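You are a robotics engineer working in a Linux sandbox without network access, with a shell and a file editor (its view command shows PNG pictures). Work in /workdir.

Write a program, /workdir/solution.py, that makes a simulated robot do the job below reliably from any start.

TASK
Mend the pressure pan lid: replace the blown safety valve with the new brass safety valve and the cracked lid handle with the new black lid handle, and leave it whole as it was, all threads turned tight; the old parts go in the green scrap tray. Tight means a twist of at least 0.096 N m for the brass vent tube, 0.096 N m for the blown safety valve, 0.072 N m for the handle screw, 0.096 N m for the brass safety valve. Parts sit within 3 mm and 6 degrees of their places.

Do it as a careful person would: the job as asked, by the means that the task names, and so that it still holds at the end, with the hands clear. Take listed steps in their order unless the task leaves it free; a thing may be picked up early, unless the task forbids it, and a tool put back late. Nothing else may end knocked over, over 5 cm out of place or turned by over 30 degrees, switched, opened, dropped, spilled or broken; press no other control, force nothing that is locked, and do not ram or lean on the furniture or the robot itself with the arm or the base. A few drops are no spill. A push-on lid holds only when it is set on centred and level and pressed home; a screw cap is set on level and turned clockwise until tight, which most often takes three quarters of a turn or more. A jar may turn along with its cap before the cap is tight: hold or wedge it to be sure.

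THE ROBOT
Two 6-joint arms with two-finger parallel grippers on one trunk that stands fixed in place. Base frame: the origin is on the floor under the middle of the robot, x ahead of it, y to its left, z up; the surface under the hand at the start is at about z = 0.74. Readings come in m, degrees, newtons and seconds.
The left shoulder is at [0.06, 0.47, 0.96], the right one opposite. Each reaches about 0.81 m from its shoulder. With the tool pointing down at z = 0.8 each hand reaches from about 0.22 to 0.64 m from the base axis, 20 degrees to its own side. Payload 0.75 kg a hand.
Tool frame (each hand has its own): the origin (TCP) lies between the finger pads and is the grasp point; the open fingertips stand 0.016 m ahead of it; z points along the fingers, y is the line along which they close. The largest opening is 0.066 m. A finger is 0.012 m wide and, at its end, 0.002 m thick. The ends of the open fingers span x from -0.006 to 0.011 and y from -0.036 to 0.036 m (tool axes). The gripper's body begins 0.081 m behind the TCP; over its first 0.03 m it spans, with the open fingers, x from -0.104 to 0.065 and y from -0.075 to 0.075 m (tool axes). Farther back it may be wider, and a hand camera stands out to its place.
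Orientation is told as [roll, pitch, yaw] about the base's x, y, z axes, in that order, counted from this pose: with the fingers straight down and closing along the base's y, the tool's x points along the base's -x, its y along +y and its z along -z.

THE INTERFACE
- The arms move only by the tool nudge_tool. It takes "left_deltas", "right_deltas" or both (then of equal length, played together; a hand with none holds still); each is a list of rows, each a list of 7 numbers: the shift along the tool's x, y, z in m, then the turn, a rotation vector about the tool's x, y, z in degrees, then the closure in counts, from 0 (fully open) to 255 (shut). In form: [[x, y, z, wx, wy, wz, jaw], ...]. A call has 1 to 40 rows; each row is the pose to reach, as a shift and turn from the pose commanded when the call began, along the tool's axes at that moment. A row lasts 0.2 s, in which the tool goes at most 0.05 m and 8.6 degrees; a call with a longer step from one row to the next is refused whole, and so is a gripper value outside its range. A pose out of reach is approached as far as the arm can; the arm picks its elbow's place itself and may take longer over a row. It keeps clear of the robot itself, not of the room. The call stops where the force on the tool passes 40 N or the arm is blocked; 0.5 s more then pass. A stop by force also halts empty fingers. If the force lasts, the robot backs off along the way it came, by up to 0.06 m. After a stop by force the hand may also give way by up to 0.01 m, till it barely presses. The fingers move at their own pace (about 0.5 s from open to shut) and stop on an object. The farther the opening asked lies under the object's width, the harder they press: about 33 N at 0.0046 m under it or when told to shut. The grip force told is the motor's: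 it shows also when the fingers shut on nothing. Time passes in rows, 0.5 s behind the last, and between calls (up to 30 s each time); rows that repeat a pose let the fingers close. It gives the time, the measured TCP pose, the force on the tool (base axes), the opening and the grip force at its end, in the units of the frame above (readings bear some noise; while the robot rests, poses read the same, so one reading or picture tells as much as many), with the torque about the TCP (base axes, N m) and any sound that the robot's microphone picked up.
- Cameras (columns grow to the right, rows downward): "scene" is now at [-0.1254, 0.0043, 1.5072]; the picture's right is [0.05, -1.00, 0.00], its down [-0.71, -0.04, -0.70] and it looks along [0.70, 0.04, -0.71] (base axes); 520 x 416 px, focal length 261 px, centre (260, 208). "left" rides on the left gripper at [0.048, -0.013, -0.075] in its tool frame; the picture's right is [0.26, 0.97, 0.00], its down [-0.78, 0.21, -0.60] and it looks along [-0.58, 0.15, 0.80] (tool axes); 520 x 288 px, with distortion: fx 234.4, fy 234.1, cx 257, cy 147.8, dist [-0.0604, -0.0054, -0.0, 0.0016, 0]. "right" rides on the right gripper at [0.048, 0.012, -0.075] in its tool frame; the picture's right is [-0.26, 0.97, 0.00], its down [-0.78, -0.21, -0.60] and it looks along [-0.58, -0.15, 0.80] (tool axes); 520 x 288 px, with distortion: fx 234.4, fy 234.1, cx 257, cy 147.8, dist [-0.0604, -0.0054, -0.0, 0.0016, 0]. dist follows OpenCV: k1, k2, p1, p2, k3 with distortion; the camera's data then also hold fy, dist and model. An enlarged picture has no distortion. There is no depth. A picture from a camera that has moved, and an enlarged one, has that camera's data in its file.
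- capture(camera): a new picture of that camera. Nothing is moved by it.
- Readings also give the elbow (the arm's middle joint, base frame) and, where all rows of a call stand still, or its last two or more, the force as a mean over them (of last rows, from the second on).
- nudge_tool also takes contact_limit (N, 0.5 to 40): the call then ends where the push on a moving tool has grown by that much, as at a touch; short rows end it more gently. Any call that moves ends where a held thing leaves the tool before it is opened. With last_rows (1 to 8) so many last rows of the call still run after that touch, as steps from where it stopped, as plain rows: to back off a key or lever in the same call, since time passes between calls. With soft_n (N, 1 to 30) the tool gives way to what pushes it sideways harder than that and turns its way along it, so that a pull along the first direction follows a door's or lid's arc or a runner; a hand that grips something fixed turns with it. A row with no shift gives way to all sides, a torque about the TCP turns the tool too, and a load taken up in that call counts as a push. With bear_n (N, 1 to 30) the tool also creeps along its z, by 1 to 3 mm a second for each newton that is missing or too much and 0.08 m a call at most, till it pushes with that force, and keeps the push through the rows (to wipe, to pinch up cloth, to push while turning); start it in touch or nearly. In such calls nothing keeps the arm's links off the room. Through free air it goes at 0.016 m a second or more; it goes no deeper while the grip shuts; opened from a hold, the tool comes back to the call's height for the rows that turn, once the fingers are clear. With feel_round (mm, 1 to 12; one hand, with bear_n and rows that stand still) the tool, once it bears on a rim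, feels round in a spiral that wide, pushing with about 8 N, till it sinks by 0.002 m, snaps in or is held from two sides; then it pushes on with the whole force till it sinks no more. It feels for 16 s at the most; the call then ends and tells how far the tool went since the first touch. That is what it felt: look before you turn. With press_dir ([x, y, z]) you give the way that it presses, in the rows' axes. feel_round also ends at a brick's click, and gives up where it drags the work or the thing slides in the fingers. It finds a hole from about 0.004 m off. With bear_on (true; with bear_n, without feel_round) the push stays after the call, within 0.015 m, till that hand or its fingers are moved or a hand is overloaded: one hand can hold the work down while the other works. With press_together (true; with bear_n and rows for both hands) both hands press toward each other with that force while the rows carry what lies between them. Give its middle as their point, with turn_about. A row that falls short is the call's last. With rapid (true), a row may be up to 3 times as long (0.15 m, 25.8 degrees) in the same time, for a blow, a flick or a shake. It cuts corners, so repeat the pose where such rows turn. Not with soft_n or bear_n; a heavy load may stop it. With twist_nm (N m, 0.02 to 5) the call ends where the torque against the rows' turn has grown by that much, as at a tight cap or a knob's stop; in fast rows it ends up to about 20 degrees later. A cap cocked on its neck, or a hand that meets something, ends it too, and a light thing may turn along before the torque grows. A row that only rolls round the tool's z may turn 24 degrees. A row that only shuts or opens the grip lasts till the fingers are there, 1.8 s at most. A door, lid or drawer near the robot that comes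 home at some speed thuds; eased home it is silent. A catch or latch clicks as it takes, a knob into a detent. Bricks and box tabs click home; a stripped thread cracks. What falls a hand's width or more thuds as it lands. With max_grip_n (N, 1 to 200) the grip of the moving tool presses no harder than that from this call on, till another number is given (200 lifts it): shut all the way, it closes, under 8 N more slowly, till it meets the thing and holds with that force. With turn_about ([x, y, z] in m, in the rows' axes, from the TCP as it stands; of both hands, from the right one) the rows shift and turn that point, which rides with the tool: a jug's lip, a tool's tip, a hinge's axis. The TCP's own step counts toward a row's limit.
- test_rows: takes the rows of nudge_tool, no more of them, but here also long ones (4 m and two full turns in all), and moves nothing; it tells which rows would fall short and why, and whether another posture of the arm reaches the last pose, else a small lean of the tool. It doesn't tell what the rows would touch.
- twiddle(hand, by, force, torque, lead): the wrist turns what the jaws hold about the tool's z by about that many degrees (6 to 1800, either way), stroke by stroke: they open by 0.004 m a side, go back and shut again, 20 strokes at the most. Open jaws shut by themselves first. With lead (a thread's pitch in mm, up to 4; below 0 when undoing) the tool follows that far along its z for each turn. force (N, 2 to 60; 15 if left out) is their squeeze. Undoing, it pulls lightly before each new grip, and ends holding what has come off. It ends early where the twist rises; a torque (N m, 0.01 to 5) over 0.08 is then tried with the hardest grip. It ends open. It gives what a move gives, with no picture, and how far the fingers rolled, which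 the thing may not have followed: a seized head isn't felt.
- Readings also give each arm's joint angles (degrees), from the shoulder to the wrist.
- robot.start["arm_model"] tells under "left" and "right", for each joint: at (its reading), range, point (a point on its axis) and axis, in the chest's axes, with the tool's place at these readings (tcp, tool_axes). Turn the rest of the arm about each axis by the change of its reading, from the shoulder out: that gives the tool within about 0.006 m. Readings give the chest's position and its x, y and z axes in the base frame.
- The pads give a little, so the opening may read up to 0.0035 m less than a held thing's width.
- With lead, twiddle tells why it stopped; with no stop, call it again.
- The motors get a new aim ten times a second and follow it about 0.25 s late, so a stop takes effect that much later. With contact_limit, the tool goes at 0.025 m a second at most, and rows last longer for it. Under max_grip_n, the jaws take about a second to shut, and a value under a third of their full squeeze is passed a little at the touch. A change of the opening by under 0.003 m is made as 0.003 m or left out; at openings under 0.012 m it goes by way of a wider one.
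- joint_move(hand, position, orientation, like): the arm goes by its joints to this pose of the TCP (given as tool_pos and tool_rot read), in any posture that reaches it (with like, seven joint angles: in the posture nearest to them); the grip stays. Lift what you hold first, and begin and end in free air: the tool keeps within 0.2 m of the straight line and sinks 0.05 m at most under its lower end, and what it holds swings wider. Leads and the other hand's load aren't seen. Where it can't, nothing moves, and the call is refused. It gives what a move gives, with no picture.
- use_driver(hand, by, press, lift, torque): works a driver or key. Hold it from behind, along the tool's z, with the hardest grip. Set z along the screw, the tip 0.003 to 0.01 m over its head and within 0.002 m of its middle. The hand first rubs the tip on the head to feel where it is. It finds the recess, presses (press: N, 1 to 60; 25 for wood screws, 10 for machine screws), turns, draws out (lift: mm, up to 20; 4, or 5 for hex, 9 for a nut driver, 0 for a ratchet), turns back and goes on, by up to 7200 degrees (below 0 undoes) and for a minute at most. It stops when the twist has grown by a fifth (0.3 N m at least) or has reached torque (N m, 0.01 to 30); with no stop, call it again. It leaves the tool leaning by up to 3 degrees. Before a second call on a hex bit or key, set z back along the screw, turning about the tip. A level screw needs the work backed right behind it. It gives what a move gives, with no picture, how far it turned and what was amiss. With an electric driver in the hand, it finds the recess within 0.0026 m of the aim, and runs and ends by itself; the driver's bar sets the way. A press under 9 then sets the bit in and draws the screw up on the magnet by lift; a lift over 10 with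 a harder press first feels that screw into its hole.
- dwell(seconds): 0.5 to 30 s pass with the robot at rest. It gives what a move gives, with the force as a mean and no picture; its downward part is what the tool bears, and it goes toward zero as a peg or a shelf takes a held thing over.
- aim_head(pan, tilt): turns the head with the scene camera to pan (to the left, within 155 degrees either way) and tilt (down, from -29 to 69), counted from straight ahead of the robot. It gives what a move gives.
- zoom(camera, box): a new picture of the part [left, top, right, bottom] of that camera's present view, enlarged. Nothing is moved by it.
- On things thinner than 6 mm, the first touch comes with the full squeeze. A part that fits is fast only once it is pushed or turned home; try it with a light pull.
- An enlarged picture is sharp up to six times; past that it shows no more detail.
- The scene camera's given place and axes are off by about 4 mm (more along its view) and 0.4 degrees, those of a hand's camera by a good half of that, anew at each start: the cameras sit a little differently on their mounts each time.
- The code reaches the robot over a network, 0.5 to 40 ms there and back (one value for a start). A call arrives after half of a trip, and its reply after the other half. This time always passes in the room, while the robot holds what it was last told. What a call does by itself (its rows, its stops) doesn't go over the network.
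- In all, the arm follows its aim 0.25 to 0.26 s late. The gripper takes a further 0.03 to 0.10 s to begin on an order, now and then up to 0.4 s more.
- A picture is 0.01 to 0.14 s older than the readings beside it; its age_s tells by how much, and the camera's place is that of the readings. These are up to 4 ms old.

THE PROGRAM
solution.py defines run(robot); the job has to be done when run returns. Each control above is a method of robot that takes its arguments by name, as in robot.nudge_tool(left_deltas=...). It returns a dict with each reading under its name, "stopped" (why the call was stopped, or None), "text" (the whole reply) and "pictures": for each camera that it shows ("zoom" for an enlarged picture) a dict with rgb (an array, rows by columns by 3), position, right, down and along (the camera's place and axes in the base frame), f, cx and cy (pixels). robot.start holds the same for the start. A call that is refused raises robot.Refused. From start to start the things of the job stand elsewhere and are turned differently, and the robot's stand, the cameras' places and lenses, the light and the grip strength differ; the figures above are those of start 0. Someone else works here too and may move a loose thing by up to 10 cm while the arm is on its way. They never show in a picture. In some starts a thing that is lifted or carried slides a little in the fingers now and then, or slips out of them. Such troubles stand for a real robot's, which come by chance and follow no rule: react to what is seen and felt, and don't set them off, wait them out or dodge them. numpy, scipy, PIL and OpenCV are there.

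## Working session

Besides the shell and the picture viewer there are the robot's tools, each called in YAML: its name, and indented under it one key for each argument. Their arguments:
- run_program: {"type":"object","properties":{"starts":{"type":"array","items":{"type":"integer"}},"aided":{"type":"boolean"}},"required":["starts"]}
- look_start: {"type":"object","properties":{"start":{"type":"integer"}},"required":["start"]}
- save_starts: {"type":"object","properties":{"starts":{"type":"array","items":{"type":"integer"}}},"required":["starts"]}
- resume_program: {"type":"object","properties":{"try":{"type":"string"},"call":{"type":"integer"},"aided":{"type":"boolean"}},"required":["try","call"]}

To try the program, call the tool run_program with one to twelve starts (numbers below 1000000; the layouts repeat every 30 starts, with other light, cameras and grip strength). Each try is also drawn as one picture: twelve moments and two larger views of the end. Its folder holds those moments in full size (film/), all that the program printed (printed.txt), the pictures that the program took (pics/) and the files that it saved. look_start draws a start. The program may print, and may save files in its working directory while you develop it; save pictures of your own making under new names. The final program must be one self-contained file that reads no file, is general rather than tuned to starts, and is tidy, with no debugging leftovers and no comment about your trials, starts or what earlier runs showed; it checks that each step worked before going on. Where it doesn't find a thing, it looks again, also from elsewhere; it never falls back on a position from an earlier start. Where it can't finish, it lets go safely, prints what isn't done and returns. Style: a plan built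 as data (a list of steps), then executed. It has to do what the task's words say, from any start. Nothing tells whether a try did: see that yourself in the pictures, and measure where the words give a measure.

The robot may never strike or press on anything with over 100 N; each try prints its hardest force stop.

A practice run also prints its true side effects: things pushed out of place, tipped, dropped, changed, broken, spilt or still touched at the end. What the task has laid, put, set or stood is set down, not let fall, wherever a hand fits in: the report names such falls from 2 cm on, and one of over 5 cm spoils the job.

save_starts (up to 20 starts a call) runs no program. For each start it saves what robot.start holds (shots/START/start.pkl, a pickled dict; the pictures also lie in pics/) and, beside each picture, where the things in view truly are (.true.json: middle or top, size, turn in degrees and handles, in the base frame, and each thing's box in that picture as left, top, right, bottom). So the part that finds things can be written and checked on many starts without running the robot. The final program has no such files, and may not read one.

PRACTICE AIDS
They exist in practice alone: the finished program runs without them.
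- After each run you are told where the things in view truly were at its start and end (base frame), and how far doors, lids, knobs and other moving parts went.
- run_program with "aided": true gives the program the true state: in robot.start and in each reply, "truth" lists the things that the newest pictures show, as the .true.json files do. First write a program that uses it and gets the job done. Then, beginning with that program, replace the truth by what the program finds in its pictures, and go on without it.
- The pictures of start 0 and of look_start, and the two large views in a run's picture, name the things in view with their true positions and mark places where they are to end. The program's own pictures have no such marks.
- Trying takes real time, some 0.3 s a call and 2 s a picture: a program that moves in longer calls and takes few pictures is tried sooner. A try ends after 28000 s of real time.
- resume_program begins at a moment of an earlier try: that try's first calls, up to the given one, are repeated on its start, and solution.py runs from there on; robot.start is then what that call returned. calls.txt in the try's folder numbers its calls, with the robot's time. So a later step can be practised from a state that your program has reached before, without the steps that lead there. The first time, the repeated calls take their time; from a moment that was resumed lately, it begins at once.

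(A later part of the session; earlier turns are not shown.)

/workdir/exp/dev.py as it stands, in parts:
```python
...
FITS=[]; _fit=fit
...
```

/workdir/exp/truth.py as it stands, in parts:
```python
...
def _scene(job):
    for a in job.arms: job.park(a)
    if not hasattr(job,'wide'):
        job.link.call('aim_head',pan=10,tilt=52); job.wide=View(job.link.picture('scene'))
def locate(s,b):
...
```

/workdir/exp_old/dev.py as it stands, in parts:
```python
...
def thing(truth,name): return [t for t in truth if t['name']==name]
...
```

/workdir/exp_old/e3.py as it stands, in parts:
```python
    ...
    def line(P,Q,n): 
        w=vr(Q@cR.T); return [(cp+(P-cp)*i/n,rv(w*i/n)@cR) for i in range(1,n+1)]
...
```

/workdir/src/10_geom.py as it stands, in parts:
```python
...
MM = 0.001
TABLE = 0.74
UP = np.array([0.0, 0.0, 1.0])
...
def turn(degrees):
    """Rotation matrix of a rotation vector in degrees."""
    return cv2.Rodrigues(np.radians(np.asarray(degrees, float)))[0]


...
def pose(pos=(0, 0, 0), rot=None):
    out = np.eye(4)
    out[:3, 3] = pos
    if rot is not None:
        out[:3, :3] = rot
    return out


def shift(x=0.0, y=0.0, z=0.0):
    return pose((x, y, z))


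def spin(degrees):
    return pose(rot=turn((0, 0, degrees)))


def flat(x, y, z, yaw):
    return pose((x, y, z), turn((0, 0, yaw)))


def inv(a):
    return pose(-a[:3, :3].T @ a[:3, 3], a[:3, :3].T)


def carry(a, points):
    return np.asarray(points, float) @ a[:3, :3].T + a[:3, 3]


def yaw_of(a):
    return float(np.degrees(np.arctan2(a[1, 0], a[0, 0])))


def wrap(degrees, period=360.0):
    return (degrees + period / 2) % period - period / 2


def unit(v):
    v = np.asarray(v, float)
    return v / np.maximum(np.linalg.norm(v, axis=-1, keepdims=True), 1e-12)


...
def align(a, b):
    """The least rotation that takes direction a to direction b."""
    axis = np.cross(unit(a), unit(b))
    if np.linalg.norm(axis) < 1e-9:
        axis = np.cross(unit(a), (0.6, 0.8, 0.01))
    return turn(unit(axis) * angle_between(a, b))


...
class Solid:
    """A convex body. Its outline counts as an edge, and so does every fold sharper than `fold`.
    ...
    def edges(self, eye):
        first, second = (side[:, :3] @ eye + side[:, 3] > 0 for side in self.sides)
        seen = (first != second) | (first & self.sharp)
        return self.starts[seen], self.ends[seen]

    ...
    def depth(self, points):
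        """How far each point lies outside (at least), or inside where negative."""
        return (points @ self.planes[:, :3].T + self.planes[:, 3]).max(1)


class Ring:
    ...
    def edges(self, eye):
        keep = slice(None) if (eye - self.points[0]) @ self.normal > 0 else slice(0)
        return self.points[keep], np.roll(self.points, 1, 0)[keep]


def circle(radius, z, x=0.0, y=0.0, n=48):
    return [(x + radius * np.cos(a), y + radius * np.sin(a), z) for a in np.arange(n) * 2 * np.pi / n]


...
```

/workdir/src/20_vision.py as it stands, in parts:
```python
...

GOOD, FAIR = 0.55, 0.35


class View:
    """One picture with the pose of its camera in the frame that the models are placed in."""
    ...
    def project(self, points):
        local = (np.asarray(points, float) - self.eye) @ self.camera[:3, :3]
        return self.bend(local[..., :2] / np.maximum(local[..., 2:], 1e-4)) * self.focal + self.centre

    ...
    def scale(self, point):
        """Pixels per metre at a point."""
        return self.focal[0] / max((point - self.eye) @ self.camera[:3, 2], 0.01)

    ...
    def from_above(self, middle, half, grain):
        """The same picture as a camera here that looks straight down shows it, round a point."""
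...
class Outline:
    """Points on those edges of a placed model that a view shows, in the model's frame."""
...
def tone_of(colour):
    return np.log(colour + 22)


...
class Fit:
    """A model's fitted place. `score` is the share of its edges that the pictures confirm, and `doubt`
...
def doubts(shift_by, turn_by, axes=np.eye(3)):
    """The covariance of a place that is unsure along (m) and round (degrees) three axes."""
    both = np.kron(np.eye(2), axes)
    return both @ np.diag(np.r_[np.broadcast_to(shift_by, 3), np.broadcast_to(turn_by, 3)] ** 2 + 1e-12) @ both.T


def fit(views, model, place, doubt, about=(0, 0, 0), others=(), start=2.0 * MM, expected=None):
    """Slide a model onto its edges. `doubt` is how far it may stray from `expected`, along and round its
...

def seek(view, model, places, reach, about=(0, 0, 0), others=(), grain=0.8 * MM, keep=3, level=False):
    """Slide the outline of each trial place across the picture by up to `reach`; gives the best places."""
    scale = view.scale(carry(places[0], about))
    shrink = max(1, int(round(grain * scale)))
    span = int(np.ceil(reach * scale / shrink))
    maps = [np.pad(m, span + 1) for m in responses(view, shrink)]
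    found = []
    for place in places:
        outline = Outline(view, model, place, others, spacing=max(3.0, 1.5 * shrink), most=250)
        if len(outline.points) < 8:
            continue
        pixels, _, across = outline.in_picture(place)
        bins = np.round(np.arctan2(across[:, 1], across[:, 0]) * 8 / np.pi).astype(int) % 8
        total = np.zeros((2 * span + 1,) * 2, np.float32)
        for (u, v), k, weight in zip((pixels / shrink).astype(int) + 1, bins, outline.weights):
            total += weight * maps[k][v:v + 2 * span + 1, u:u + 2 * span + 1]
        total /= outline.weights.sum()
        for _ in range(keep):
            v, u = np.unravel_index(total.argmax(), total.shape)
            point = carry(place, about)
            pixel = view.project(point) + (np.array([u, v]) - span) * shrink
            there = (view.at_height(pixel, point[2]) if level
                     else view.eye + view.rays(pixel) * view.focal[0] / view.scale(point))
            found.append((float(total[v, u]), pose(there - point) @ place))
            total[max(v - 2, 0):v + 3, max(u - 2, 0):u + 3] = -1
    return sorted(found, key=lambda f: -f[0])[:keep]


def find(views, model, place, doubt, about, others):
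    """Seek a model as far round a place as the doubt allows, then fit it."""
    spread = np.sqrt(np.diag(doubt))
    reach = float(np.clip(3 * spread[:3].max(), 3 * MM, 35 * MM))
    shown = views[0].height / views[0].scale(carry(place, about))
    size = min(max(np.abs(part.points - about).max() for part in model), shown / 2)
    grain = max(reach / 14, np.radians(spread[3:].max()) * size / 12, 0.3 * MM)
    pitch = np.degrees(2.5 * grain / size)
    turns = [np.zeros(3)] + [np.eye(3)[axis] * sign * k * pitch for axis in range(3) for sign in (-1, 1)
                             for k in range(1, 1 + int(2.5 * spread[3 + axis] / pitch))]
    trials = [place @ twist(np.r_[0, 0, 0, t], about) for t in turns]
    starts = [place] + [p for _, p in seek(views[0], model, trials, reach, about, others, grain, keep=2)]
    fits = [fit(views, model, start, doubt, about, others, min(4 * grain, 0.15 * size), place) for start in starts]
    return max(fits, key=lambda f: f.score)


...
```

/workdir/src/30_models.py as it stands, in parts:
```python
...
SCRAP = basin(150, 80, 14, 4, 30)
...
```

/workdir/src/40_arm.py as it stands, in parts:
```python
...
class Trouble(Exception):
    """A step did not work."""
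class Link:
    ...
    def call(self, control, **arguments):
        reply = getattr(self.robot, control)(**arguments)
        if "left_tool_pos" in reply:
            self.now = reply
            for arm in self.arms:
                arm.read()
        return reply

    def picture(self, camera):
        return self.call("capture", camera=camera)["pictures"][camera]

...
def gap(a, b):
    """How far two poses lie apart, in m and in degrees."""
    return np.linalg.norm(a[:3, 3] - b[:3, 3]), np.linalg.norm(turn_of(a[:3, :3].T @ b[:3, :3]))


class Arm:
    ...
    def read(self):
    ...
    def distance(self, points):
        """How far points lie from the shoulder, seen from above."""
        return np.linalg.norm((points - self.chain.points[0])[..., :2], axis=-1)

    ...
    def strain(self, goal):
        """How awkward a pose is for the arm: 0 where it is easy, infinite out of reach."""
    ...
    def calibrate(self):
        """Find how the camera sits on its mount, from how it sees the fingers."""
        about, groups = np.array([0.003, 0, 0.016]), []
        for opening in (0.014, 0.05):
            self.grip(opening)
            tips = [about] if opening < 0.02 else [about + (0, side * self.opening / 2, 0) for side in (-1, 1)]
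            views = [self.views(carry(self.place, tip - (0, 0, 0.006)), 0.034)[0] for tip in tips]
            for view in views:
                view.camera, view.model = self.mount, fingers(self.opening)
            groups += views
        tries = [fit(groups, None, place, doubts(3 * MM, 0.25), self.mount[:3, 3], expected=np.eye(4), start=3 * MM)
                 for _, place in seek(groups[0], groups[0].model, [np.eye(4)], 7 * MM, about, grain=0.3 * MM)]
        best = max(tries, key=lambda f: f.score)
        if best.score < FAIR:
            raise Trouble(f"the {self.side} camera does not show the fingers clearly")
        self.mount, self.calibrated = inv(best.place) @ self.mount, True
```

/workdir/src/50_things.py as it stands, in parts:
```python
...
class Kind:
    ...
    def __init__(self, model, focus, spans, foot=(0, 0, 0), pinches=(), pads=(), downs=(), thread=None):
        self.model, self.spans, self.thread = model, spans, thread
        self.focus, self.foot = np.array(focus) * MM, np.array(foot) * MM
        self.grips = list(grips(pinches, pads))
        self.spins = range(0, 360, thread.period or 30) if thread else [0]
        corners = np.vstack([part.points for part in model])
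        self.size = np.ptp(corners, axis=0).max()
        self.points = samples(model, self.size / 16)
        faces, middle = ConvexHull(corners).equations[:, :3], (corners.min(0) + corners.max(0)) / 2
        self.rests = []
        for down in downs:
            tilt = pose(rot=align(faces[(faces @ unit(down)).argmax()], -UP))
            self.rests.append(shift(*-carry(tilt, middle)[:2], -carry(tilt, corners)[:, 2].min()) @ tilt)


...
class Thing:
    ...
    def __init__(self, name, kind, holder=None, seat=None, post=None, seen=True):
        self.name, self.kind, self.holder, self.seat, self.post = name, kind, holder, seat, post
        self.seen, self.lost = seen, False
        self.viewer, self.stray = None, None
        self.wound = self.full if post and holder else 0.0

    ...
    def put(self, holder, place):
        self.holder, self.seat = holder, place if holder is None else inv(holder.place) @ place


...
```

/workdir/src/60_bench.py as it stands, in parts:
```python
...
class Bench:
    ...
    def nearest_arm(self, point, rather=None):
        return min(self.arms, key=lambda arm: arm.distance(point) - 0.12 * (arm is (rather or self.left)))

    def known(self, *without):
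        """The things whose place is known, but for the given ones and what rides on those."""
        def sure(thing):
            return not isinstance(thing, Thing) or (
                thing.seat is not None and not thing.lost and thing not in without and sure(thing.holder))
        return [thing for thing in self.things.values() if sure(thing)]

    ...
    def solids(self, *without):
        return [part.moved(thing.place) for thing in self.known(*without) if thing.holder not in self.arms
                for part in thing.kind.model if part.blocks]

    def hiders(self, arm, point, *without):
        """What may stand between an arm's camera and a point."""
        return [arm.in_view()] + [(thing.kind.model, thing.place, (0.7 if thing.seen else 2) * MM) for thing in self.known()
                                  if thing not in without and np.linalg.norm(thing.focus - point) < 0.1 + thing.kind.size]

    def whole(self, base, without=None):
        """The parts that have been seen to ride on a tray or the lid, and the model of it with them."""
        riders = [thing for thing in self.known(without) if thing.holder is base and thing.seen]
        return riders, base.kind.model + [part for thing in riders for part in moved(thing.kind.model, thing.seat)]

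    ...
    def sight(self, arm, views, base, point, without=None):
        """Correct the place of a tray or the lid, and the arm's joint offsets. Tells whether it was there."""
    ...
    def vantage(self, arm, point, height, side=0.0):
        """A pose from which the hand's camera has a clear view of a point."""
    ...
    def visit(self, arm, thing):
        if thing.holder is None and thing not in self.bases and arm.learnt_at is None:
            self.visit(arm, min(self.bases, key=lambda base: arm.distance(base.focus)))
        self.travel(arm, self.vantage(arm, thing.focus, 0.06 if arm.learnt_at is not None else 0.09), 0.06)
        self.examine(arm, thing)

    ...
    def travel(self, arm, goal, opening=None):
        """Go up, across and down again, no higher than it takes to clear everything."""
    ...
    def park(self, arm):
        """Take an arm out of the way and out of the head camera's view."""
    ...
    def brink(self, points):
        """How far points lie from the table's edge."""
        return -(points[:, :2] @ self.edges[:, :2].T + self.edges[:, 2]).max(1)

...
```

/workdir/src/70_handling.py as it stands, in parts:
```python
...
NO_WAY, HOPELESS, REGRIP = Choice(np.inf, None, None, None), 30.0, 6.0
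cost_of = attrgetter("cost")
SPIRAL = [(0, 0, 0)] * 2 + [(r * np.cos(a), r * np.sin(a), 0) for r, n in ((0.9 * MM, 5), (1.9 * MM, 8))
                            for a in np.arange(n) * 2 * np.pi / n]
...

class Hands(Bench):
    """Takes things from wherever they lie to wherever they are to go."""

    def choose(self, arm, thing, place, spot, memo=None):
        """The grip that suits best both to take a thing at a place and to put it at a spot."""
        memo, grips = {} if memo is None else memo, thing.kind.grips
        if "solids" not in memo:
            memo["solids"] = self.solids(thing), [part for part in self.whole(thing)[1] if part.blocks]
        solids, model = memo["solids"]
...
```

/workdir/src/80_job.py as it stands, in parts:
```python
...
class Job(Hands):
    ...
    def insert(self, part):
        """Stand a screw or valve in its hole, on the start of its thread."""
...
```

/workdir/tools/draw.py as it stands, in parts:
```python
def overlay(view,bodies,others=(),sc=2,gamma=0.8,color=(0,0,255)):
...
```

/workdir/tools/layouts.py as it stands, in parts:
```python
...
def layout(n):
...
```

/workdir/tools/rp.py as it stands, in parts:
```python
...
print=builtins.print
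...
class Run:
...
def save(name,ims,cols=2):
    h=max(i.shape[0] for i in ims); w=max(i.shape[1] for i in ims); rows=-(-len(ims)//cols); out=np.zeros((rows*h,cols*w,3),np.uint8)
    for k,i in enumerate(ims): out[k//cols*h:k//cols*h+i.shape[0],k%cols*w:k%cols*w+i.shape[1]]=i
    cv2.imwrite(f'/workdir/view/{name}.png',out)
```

View /workdir/view/tops.png

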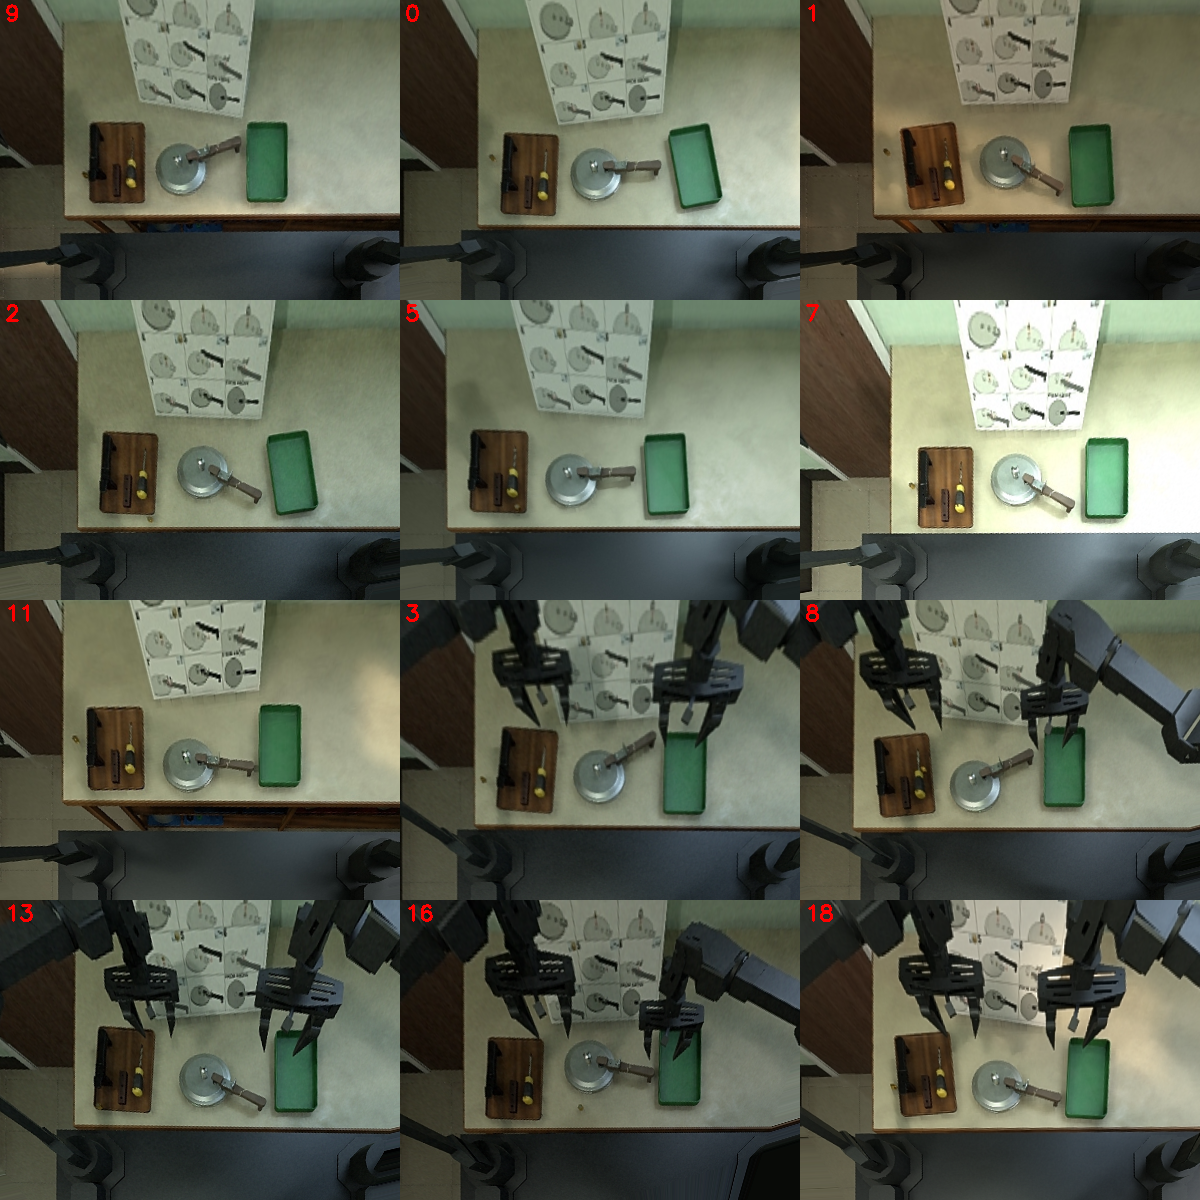

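```bash
cd /workdir && cp -r src src_bak2 && cat > src/65_find.py <<'E'


# ---------------------------------------------------------------- finding things

HEAD_POSES = ((10, 52), (32, 47), (-18, 56))
FLAT_ON_TABLE = doubts((10 * MM, 10 * MM, 0.1 * MM), (0.1, 0.1, 4))


class Finder(Bench):
    """Finds the trays and the lid with the head camera, and loose parts with any camera."""

    def overview(self, pan, tilt):
        for arm in self.arms:
            self.park(arm)
        self.link.call("aim_head", pan=pan, tilt=tilt)
        return View(self.link.picture("scene"))

    def locate(self, base):
        """Find a tray or the lid: roughly in the whole picture, then in enlarged ones."""
        about, fits = np.array([0.0, 0.0, 0.02]), []
        base.lost = True
        for head in HEAD_POSES:
            wide, model = self.overview(*head), self.whole(base)[1]
            top, guesses = wide.from_above(np.array([0.48, 0.12, TABLE]) + about, 0.75, 3 * MM), []
            for y in (-0.22, 0.12, 0.46):
                trials = [flat(0.48, y, TABLE, yaw) for yaw in range(0, 180 if base is self.scrap else 360, 5)]
                guesses += seek(top, model, trials, 0.2, about, grain=6 * MM, keep=2, level=True)
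            others = [other for other in self.known() if other in self.bases]
            for _, place in sorted(guesses, key=lambda guess: -guess[0]):
                if all(gap(place, other.place)[0] > 0.1 for other in others):
                    view = View(self.link.enlarged("scene", wide, carry(place, base.kind.middle), 0.36))
                    fits.append(find([view], model, place, FLAT_ON_TABLE, about, []))
                    if fits[-1].score > GOOD:
                        break
            best = max(fits, key=score_of, default=Fit(None))
            if best.score > (FAIR if head == HEAD_POSES[-1] else 0.45):
                base.seat, base.lost, base.viewer = flat(*best.place[:2, 3], TABLE, yaw_of(best.place)), False, None
                return
        raise Trouble(f"the {base.name} is nowhere to be seen")

    def map_table(self):
        """Find the table's near and left edge: the first long straight ones beyond the things."""
        view, self.edges = self.overview(*HEAD_POSES[0]), np.zeros((4, 3))
        corners = np.vstack([carry(base.place, base.kind.points) for base in self.bases])
        for k, (bearing, beyond) in enumerate(((180, 0.2), (90, 0.25), (0, 0.03), (270, 0.1))):
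            normals = np.array([turn((0, 0, bearing + angle))[:, 0] for angle in np.arange(-5, 5.1, 0.5)])
            middle, along = corners[(corners @ normals[10]).argmax()] * (1, 1, 0), np.cross(UP, normals)
            steps, span = np.arange(0.006, beyond, 0.003), (corners - middle) @ along[10]
            points = (middle + TABLE * UP + steps[:, None, None, None] * normals[10]
                      + along[:, None] * np.linspace(span.min(), span.max(), 50)[:, None])
            tone = tone_of(view.read(view.smooth, view.project(points.reshape(len(steps), -1, 3)))).reshape(*points.shape)
            contrast = np.quantile(np.abs(tone[2:] - tone[:-2]).mean(3), 0.3, axis=2)
            first = np.flatnonzero(contrast.max(1) > 0.1)
            step, angle = len(contrast) - 1, 10
            if len(first):
                step, angle = np.unravel_index(contrast[:first[0] + 4].argmax(), contrast.shape)
            self.edges[k] = (*normals[angle, :2], -normals[angle] @ (middle + steps[step + 1] * normals[10]))

    def guesses(self, view, thing, middle, half):
        """Where round a point of the table a picture shows something like a part, as scores and points."""
        kind = thing.kind
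        grain = np.clip(kind.size / 24, MM, 5 * MM)
        top = view.from_above(middle + 0.01 * UP, half + kind.size, grain / 1.02)
        trials = [pose(middle + 2 * MM * UP) @ spin(heading) @ rest for rest in kind.rests for heading in kind.headings(rest)]
        found = seek(top, kind.model, trials, half, kind.middle, grain=grain, keep=5, level=True, apart=kind.size / 2)
        return [(score, self.landing(view.eye, carry(place, kind.middle))) for score, place in found]

    def landing(self, eye, point):
        """Where on a line of sight a thing lies that would have its middle at `point` on the bare table."""
        ray, height = (eye - point) / (eye - point)[2], point[2] - TABLE - 2 * MM
        feet = point - height * UP + ray * np.arange(0, 0.055, 0.002)[:, None]
        inside = np.min([solid.depth(feet) for solid in self.solids()], axis=0) < 0
        return feet[np.append(inside, False).argmin()] + height * UP

    def scans(self, thing, last):
        """Batches of guesses: from the head camera, from the hand cameras, each ever farther from a place."""
        small = thing.kind.size < 0.1
        half = 0.1 if small else 0.16
        grid = [last * (1, 1, 0) + (2 * half * x, 2 * half * y, TABLE) for x, y in product((-1, 0, 1), range(-5, 6))]
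        grid = sorted((p for p in grid if self.brink(p[None])[0] > -half and p[0] < 0.8), key=lambda p: np.linalg.norm(p - last))
        near = [p for p in grid if np.linalg.norm(p - last) < 3 * half]
        for head, tiles in zip(HEAD_POSES, (near, grid)):
            wide = self.overview(*head)
            views = [View(self.link.enlarged("scene", wide, tile, 2.2 * half + thing.kind.size)) for tile in tiles]
            yield [guess for view, tile in zip(views, tiles) for guess in self.guesses(view, thing, tile, half)]
            for tile in [p for p in grid if (np.linalg.norm(p - last) < 2.2 * half) == (tiles is near)]:
                arm = self.nearest_arm(tile)
                tool = self.vantage(arm, tile + (0.03, 0, 0), 0.2)
                if arm.strain(tool) < np.inf:
                    self.travel(arm, tool, 0.066)
                    yield self.guesses(arm.views(tile, 2 * half)[0], thing, tile, half)

    def identify(self, thing, point):
        """Look from two sides whether a part lies at a point, and how."""
        arm, kind = self.nearest_arm(point), thing.kind
        grain, fits = np.clip(kind.size / 40, 0.5 * MM, 3 * MM), []
        if arm.learnt_at is None:
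            self.visit(arm, min(self.bases, key=lambda base: arm.distance(base.focus)))
        for side in (0, 70):
            tool = self.vantage(arm, point, 0.06 + kind.size / 3, side)
            if arm.strain(tool) == np.inf:
                return False
            self.travel(arm, tool, 0.06)
            base = self.under(point)
            views = arm.views(point, 0.2, 0.06 + kind.size)
            if base:
                self.sight(arm, views, base, point)
            others = self.hiders(arm, point, thing)
            if not fits:
                trials = [pose(point - rot @ kind.middle, rot) for rot in kind.postures()]
                starts = seek(views[1], kind.model, trials, 0.024, kind.middle, others, grain, keep=10)
                fits = [fit(views[1:], kind.model, place, doubts(6 * MM, 8), kind.middle, others, 2.5 * grain) for _, place in starts]
                fits = sorted(fits, key=score_of)[-4:]
            else:
                views = arm.views(point, 0.025 + kind.size)
                pairs = [(first, find(views, kind.model, first.place, doubts(3 * MM, 3), kind.middle, others)) for first in fits]
                fits = [Fit(second.place, (first.score + second.score) / 2) for first, second in pairs]
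            best = max(fits, key=score_of)
            point = carry(best.place, kind.middle)
            if best.score < (0.6 if side else 0.5) or self.twin_at(thing, point):
                return False
        thing.put(self.under(point), best.place)
        thing.lost, thing.seen, thing.viewer = False, True, arm
        return True

    def under(self, point):
        """The tray or lid that a point lies over, or None."""
        for base in self.known():
            local = carry(inv(base.place), point)
            if base in self.bases and base.kind.model[0].depth(np.array([[*local[:2], 5 * MM]]))[0] < 0:
                return base
        return None

    def twin_at(self, thing, point):
        """Whether another part of the same kind is known to lie at a point."""
        return any(other.kind is thing.kind and np.linalg.norm(carry(other.place, thing.kind.middle) - point) < 0.6 * thing.kind.size ** 0.5 * 0.14
                   for other in self.known(thing))

    def search(self, thing):
        """Find a part: first at the seats where it was or was to go, then anywhere."""
        last, tried = self.tray.focus if thing.seat is None else thing.focus, []
        for holder, seat in thing.hints:
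            thing.holder, thing.seat, thing.lost = holder, seat, False
            try:
                self.visit(self.nearest_arm(thing.focus), thing)
                if self.score > 0.6:
                    return
            except Lost:
                if not thing.lost:
                    raise
        thing.lost = True
        for guesses in self.scans(thing, last):
            guesses = sorted(guesses, key=lambda guess: 0.2 * np.linalg.norm(guess[1] - last) - guess[0])
            for _ in range(2):
                fresh = [point for score, point in guesses if score > 0.15 and self.brink(point[None])[0] > -0.01
                         and not self.twin_at(thing, point) and all(np.linalg.norm(point - other) > 0.015 for other in tried)]
                tried += fresh[:1]
                if fresh and self.identify(thing, fresh[0]):
                    return
        raise Trouble(f"the {thing.name} is nowhere to be seen")
E
python3 - <<'E'
import re
p='/workdir/src/20_vision.py'; s=open(p).read()
s=s.replace('''def seek(view, model, places, reach, about=(0, 0, 0), others=(), grain=0.8 * MM, keep=3, level=False):
    """Slide the outline of each trial place across the picture by up to `reach`; gives the best places."""''','''def seek(view, model, places, reach, about=(0, 0, 0), others=(), grain=0.8 * MM, keep=3, level=False, apart=0.0):
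    """Slide the outline of each trial place across the picture by up to `reach`, at its distance or else
    `level`. Gives the best scores with their places, which lie at least `apart` from each other."""''')
s=s.replace('''    found = []
    for place in places:
        outline = Outline(view, model, place, others, spacing=max''','''    found, blot = [], max(2, int(apart * scale / shrink))
    for place in places:
        outline = Outline(view, model, place, others, spacing=max''')
s=s.replace('''            total[max(v - 2, 0):v + 3, max(u - 2, 0):u + 3] = -1
    return sorted(found, key=lambda f: -f[0])[:keep]
''','''            total[max(v - blot, 0):v + blot + 1, max(u - blot, 0):u + blot + 1] = -1
    best = []
    for score, place in sorted(found, key=lambda f: -f[0]):
        if len(best) < keep and all(np.linalg.norm(carry(place, about) - carry(other, about)) >= apart for _, other in best):
            best.append((score, place))
    return best
''')
s=s.replace("GOOD, FAIR = 0.55, 0.35\n","GOOD, FAIR = 0.55, 0.35\nscore_of, cost_of = attrgetter(\"score\"), attrgetter(\"cost\")\n")
s=s.replace("return max(fits, key=lambda f: f.score)","return max(fits, key=score_of)")
open(p,'w').write(s)
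p='/workdir/src/40_arm.py'; s=open(p).read(); s=s.replace("key=lambda f: f.score","key=score_of"); open(p,'w').write(s)
p='/workdir/src/70_handling.py'; s=open(p).read(); s=s.replace('cost_of = attrgetter("cost")\n','').replace("class Hands(Bench)","class Hands(Finder)"); open(p,'w').write(s)
p='/workdir/src/50_things.py'; s=open(p).read()
s=s.replace('''        faces, middle = ConvexHull(corners).equations[:, :3], (corners.min(0) + corners.max(0)) / 2
        self.rests = []
        for down in downs:
            tilt = pose(rot=align(faces[(faces @ unit(down)).argmax()], -UP))
            self.rests.append(shift(*-carry(tilt, middle)[:2], -carry(tilt, corners)[:, 2].min()) @ tilt)
''','''        faces, self.middle = ConvexHull(corners).equations[:, :3], (corners.min(0) + corners.max(0)) / 2
        self.rests = []
        for down in downs:
            tilt = pose(rot=align(faces[(faces @ unit(down)).argmax()], -UP))
            self.rests.append(shift(*-carry(tilt, self.middle)[:2], -carry(tilt, corners)[:, 2].min()) @ tilt)

    def headings(self, rest):
        """The headings, some degrees apart, in which a thing at rest looks different."""
        upright = self.thread and abs(rest[2, 2]) > 0.99
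        return range(0, (self.thread.period or 1) if upright else 360, 15 if self.size < 0.1 else 5)

    def postures(self):
        """The ways a thing may be turned when it lies or leans."""
        rests = self.rests + [pose(rot=turn((0, tilt, 0))) @ spin(angle) for tilt in (22, 45, 65, 115, 135, 158) if self.thread
                              for angle in range(0, self.thread.period or 1, 30)]
        return [(spin(heading) @ rest)[:3, :3] for rest in rests for heading in self.headings(rest)]
''')
s=s.replace('''        self.viewer, self.stray = None, None
''','''        self.viewer, self.stray, self.hints = None, None, []
''')
open(p,'w').write(s)
p='/workdir/src/60_bench.py'; s=open(p).read()
s=s.replace('''        riders = [thing for thing in self.known(without) if thing.holder is base and thing.seen]
''','''        riders = [thing for thing in self.things.values()
                  if thing.holder is base and thing.seen and not thing.lost and thing is not without]
''')
open(p,'w').write(s)
E
cat > /tmp/t6.py <<'E'
import sys; sys.path.insert(0,'/workdir/tools')
from rp import *
exec(open('/workdir/tools/layouts.py').read())
RUNS=('023_start9','024_start0','024_start1','024_start2','024_start5','024_start7','024_start11')
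def setup(r):
    R=Run(r); J=R.job; ids=[n for n,p in R.pics.items() if p['cam']=='scene']
    wide=View(R.picture(ids[1])); zooms=[n for n in ids if R.pics[n]['f']>400]
    J.overview=lambda *a: wide
    def enlarged(cam,lens,point,span):
        def off(n):
            v=View(R.picture(n)); return np.linalg.norm(v.project(point)-(v.width/2,v.height/2))/v.scale(point)+0.3*abs(v.height/v.scale(point)-span)
        return R.picture(min(zooms,key=off))
    J.link.enlarged=enlarged
    return R,J,wide,zooms
if __name__=='__main__':
  ims=[]
  for r in RUNS:
    R,J,wide,zooms=setup(r); L=layout(int(r.split('start')[1])); out=[]
    for b,key in zip(J.bases,('lid','tray','scrap')):
        FITS.clear(); J.locate(b); out.append('%s %s %s %.1f'%(key,np.round(FITS,2).tolist(),((b.seat-L[key])[:2,3]*1e3).round(),wrap(yaw_of(b.seat)-yaw_of(L[key]),180 if key=='scrap' else 360)))
    print(r,' | '.join(out)); J.map_table(); print((J.edges*1e3).round().tolist())
    top=wide.from_above(np.array([0.55,0.12,TABLE]),0.8,4*MM); im=top.rgb[...,::-1].copy()
    for a,b,c in J.edges:
        n=np.array([a,b,0]); p=-c*n+TABLE*UP; t=np.cross(UP,n); u=top.project(np.array([p-2*t,p+2*t])).astype(int); cv2.line(im,tuple(u[0].tolist()),tuple(u[1].tolist()),(0,0,255),1)
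    ims.append(im[50:350])
  save('tops',ims,3)
E
python3 /tmp/t6.py
```

```text
023_start9 lid [0.65, 0.65, 0.65] [-5.  2.] 0.5 | tray [0.57, 0.57, 0.56] [-4. -4.] 0.3 | scrap [0.42, 0.42, 0.42, 0.38, 0.42, 0.42, 0.42, 0.42, 0.42, 0.41, 0.41, 0.41, 0.42, 0.42, 0.42, 0.38, 0.42, 0.42, 0.42, 0.42, 0.42, 0.41, 0.41, 0.41, 0.42, 0.42, 0.42, 0.38, 0.42, 0.42, 0.42, 0.42, 0.42, 0.41, 0.41, 0.41] [-131.   81.] -89.6
[[-1000.0, 0.0, 269.0], [35.0, 999.0, -576.0], [1000.0, 0.0, -676.0], [-9.0, -1000.0, -224.0]]
024_start0 lid [0.72, 0.72, 0.73] [ 6. -5.] -0.0 | tray [0.66, 0.66, 0.66] [ 6. -9.] -0.9 | scrap [0.41, 0.4, 0.4, 0.47, 0.35, 0.4, 0.34, 0.12, 0.34, 0.38, 0.39, 0.37, 0.3, 0.3, 0.3, 0.31, 0.31, 0.32] [ 6. -1.] -0.8
[[-1000.0, 9.0, 246.0], [70.0, 998.0, -541.0], [1000.0, 0.0, -651.0], [-0.0, -1000.0, -448.0]]
024_start1 lid [0.69, 0.69, 0.69] [1. 5.] -0.2 | tray [0.76, 0.78, 0.76] [1. 7.] -0.1 | scrap [0.6, 0.6, 0.6] [4. 3.] 0.3
[[-1000.0, 9.0, 289.0], [-9.0, 1000.0, -621.0], [1000.0, 0.0, -672.0], [52.0, -999.0, -354.0]]
024_start2 lid [0.73, 0.73, 0.73] [-1. -5.] -0.1 | tray [0.7, 0.69, 0.69] [-3. -9.] 0.1 | scrap [0.61, 0.6, 0.6] [ 1. -5.] 0.4
[[-1000.0, 0.0, 241.0], [70.0, 998.0, -545.0], [1000.0, 0.0, -636.0], [87.0, -996.0, -376.0]]
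024_start5 lid [0.7, 0.69, 0.69] [-0.  8.] -0.0 | tray [0.76, 0.75, 0.76] [-0. 11.] 0.8 | scrap [0.36, 0.36, 0.37, 0.36, 0.36, 0.36, 0.3, 0.3, 0.3, 0.32, 0.25, 0.29, 0.44, 0.44, 0.44, 0.36, 0.36, 0.37, 0.36, 0.36, 0.36, 0.3, 0.3, 0.3, 0.32, 0.25, 0.29, 0.44, 0.44, 0.44, 0.36, 0.36, 0.37, 0.36, 0.36, 0.36, 0.3, 0.3, 0.3, 0.32, 0.25, 0.29, 0.44, 0.44, 0.44] [-138.  702.] 87.0
[[-1000.0, 0.0, 26.0], [-17.0, 1000.0, -724.0], [1000.0, 0.0, -641.0], [-0.0, -1000.0, 14.0]]
024_start7 lid [0.68, 0.68, 0.68] [-5. -6.] 0.4 | tray [0.6, 0.6, 0.61] [ -5. -10.] -0.5 | scrap [0.58, 0.58, 0.58] [-2. -6.] -0.2
[[-1000.0, 0.0, 216.0], [35.0, 999.0, -461.0], [1000.0, 0.0, -594.0], [-0.0, -1000.0, -391.0]]
024_start11 lid [0.69, 0.69, 0.69] [ 5. -3.] 0.1 | tray [0.81, 0.81, 0.8] [ 8. -2.] -0.0 | scrap [0.58, 0.59, 0.62] [ 3. -4.] -0.1
[[-1000.0, 9.0, 344.0], [-26.0, 1000.0, -555.0], [1000.0, 0.0, -731.0], [-9.0, -1000.0, -277.0]]
```

View /workdir/view/tops.png

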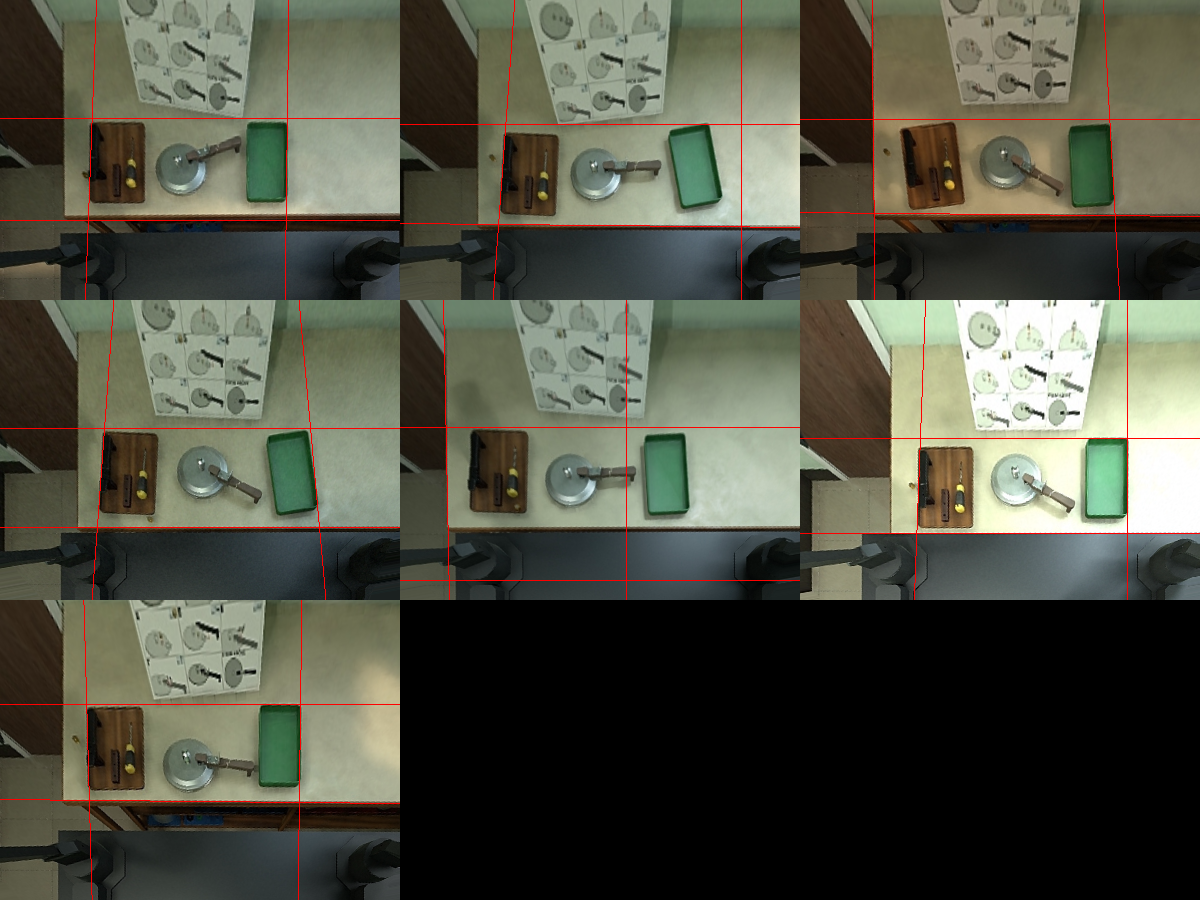

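```bash
cd /workdir && cat tools/draw.py && cat > /tmp/t7.py <<'E'
import sys; sys.argv=sys.argv[:1]; sys.path.insert(0,'/tmp')
from t6 import *
ims=[]
for r in ('023_start9','024_start5','024_start1'):
    R,J,wide,zooms=setup(r); L=layout(int(r.split('start')[1]))
    P0=shift(0,0,-0.004)@L['scrap']; v=View(J.link.enlarged('scene',wide,P0[:3,3]+0.02*UP,0.36))
    f=find([v],SCRAP,P0,FLAT_ON_TABLE,np.array([0,0,0.02]),[]); print(f.score,L['T']['green scrap tray'])
    ims+= [cv2.resize(v.rgb[...,::-1],None,fx=1.3,fy=1.3),overlay(v,[(SCRAP,f.place)],[],1.3)]
save('a',ims,2)
E
python3 /tmp/t7.py
```

```text
def overlay(view,bodies,others=(),sc=2,gamma=0.8,color=(0,0,255)):
    im=(255*(view.rgb[...,::-1]/255.)**gamma).astype(np.uint8)
    im=cv2.resize(im,None,fx=sc,fy=sc,interpolation=cv2.INTER_CUBIC)
    cols=[color,(255,0,255),(0,200,255),(255,128,0)]
    for k,(model,place) in enumerate(bodies):
        o=Outline(view,model,place,others,spacing=2.5,most=3000)
        if len(o.points)==0: continue
        for u,v in view.project(carry(place,o.points))*sc:
            im[int(v):int(v)+1,int(u):int(u)+1]=cols[k%4]
            if sc>=1.5: im[int(v):int(v)+2,int(u):int(u)+1]=cols[k%4]
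    return im
0.5513343638220114 {'name': 'green scrap tray', 'centre': [0.487, -0.151, 0.755], 'size': [0.16, 0.3, 0.03], 'yaw': -90.0, 'tilt': 0, 'foot_top_z': [0.74, 0.77], 'box': [-20, -15, 70, 103]}
0.45814169090773377 {'name': 'green scrap tray', 'centre': [0.437, -0.151, 0.755], 'size': [0.16, 0.3, 0.03], 'yaw': -87.0, 'tilt': 0, 'foot_top_z': [0.74, 0.77], 'box': [-19, -10, 41, 91]}
0.5997836377690821 {'name': 'green scrap tray', 'centre': [0.469, -0.243, 0.755], 'size': [0.16, 0.3, 0.03], 'yaw': -87.0, 'tilt': 0, 'foot_top_z': [0.74, 0.77], 'box': [-20, -18, 94, 102]}
```

View /workdir/view/a.png

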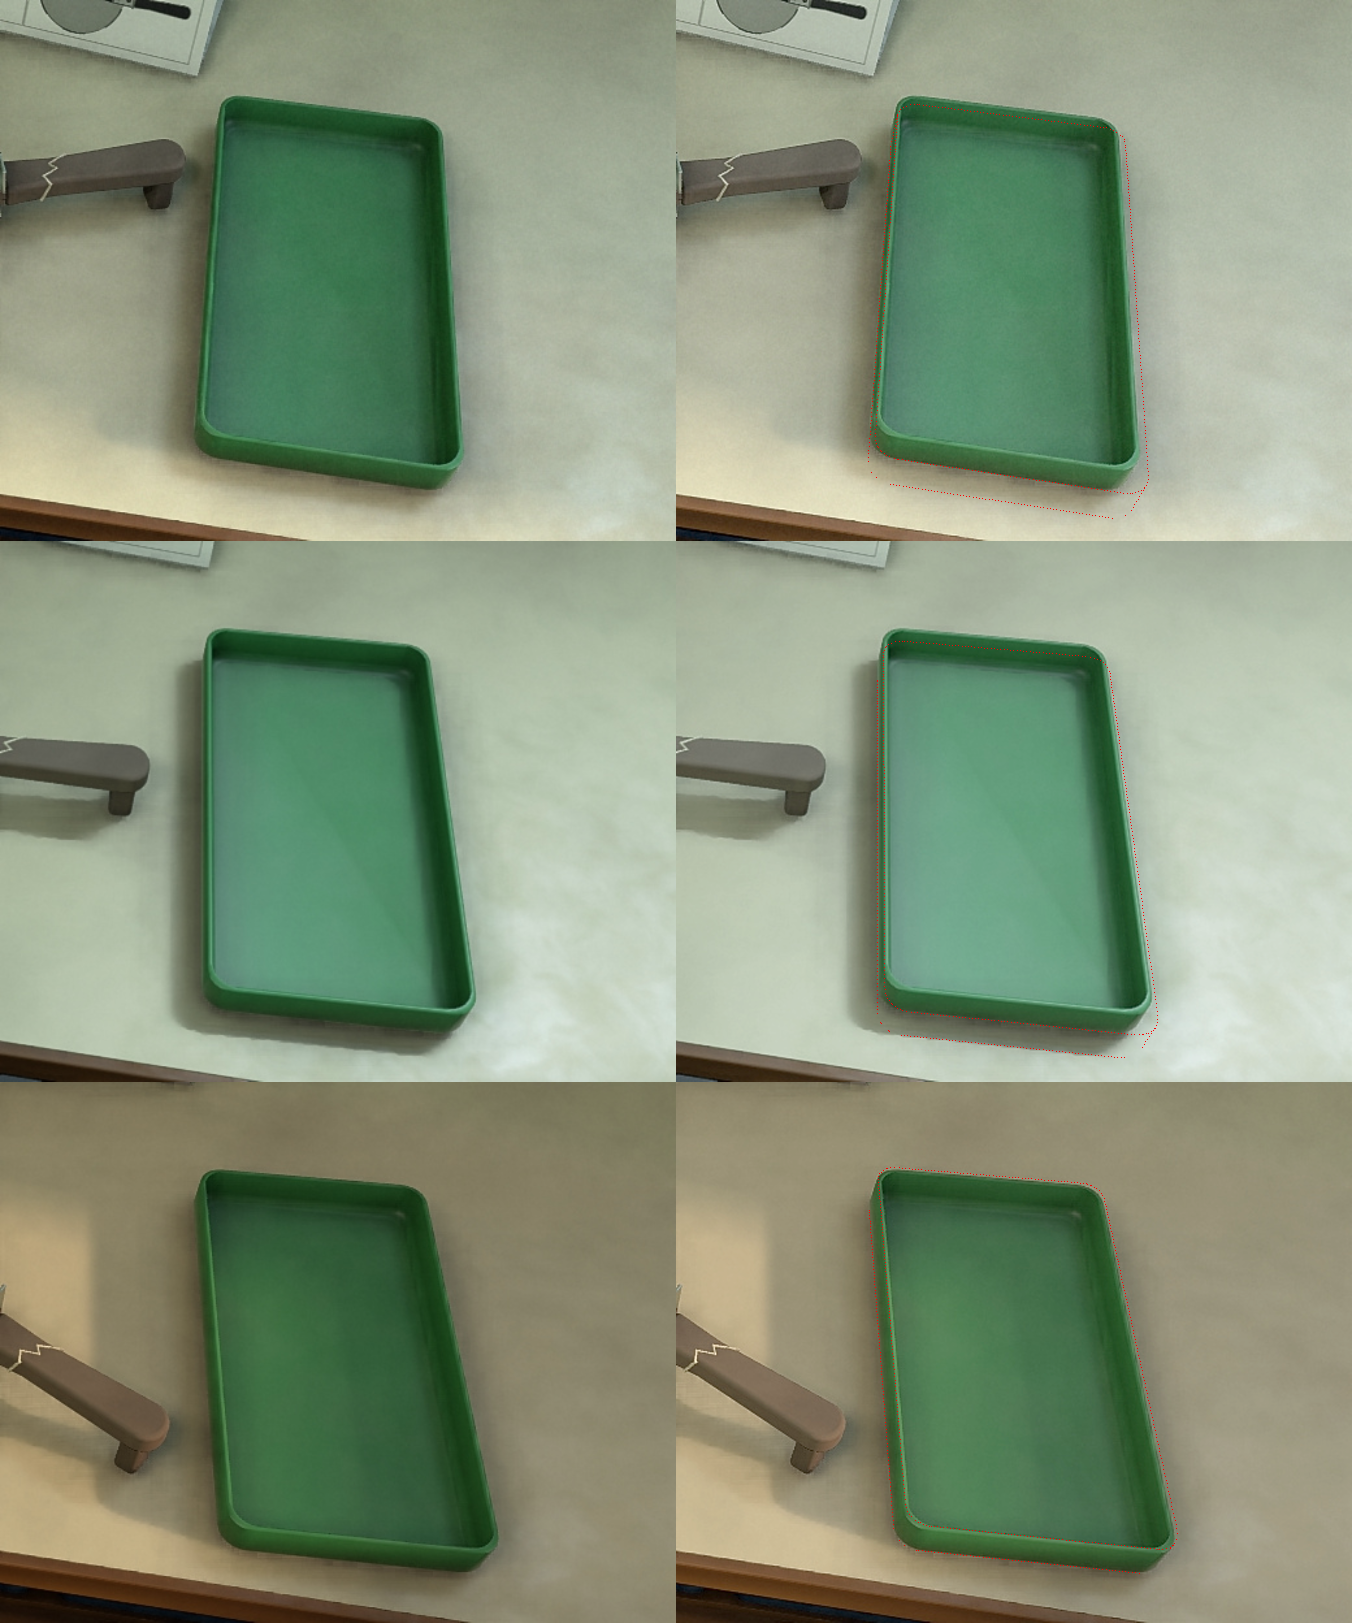

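```bash
cd /workdir && cat > /tmp/t7.py <<'E'
import sys; sys.argv=sys.argv[:1]; sys.path.insert(0,'/tmp')
from t6 import *
data=[]
for r in RUNS:
    R,J,wide,zooms=setup(r); L=layout(int(r.split('start')[1]))
    P0=shift(0,0,-0.004)@L['scrap']; v=View(J.link.enlarged('scene',wide,P0[:3,3]+0.02*UP,0.36))
    J.locate(J.lid); d=(J.lid.seat-L['lid'])[:3,3]
    data.append(([v],pose(d)@P0,doubts((4*MM,4*MM,5*MM),(0.3,0.3,1)),[]))
R=Run('027_start5'); QUIET[0]=True
for l in [l for l in R.looks if l['f']=='sight' and l['thing']=='scrap tray'][::2]:
    arm,views=R.at(l,True); J=R.job; data.append((views[:1],J.scrap.place,doubts(2*MM,1),J.hiders(arm,l['point'],J.scrap)))
print(len(data))
def model(p):
    hx,hy,c,top,inset,low,wall=p
    pts=[q for x in(-1,1) for y in(-1,1) for z,i in((0,inset),(low,0),(top,0)) for q in circle(c-i,z,x*(hx-c),y*(hy-c),24)]
    return [Solid(pts,blocks=False,fold=60)]
def ev(p,show=False):
    m=model(p); fs=[fit(v,m,P0,d,(0,0,0.02),o,3*MM) for v,P0,d,o in data]
    if show: print(np.round(p,1),np.round([f.score for f in fs],2),[round((f.place[2,3]-TABLE)*1e3) for f in fs])
    return np.mean([f.score for f in fs])
np.set_printoptions(precision=2)
p=np.array([149.,79,14,30,2,4,4]); best=ev(p,True)
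for st in (1.0,0.5):
  for it in range(2):
    for k in range(6):
        for s in(-1,1):
            while True:
                q=p.copy(); q[k]+=s*st*(2 if k in(2,5) else 1)
                if q[4]<0 or q[5]<0.5: break
                e=ev(q)
                if e>best+0.002: best,p=e,q
                else: break
    ev(p,True)
ims=[]
for v,P0,d,o in data[4:10]:
    f=fit(v,model(p),P0,d,(0,0,0.02),o,3*MM); ims.append(overlay(v[0],[(model(p),f.place)],o,1.3))
save('a',ims,2)
E
python3 /tmp/t7.py
```

```text
9
[149.  79.  14.  30.   2.   4.   4.] [0.62 0.75 0.93 0.96 0.93 0.88 0.96 1.   1.  ] [-6, -4, 2, 2, -1, 0, 1, 1, 0]
[148.  79.  14.  28.   2.   4.   4.] [0.75 0.81 0.94 0.98 0.91 0.95 0.98 1.   1.  ] [-1, 1, 6, 7, 3, 4, 5, -2, 1]
[149.  79.  14.  28.   2.   4.   4.] [0.74 0.84 0.95 0.97 0.97 0.97 0.98 1.   1.  ] [-4, -1, 5, 5, -6, 2, 4, -2, 1]
[149.5  79.   14.   28.    2.    4.    4. ] [0.74 0.91 0.95 0.97 0.98 0.96 0.99 1.   1.  ] [-5, -4, 4, 4, -6, 1, 4, -2, 1]
[149.5  79.   14.   28.    2.    4.    4. ] [0.74 0.91 0.95 0.97 0.98 0.96 0.99 1.   1.  ] [-5, -4, 4, 4, -6, 1, 4, -2, 1]
```

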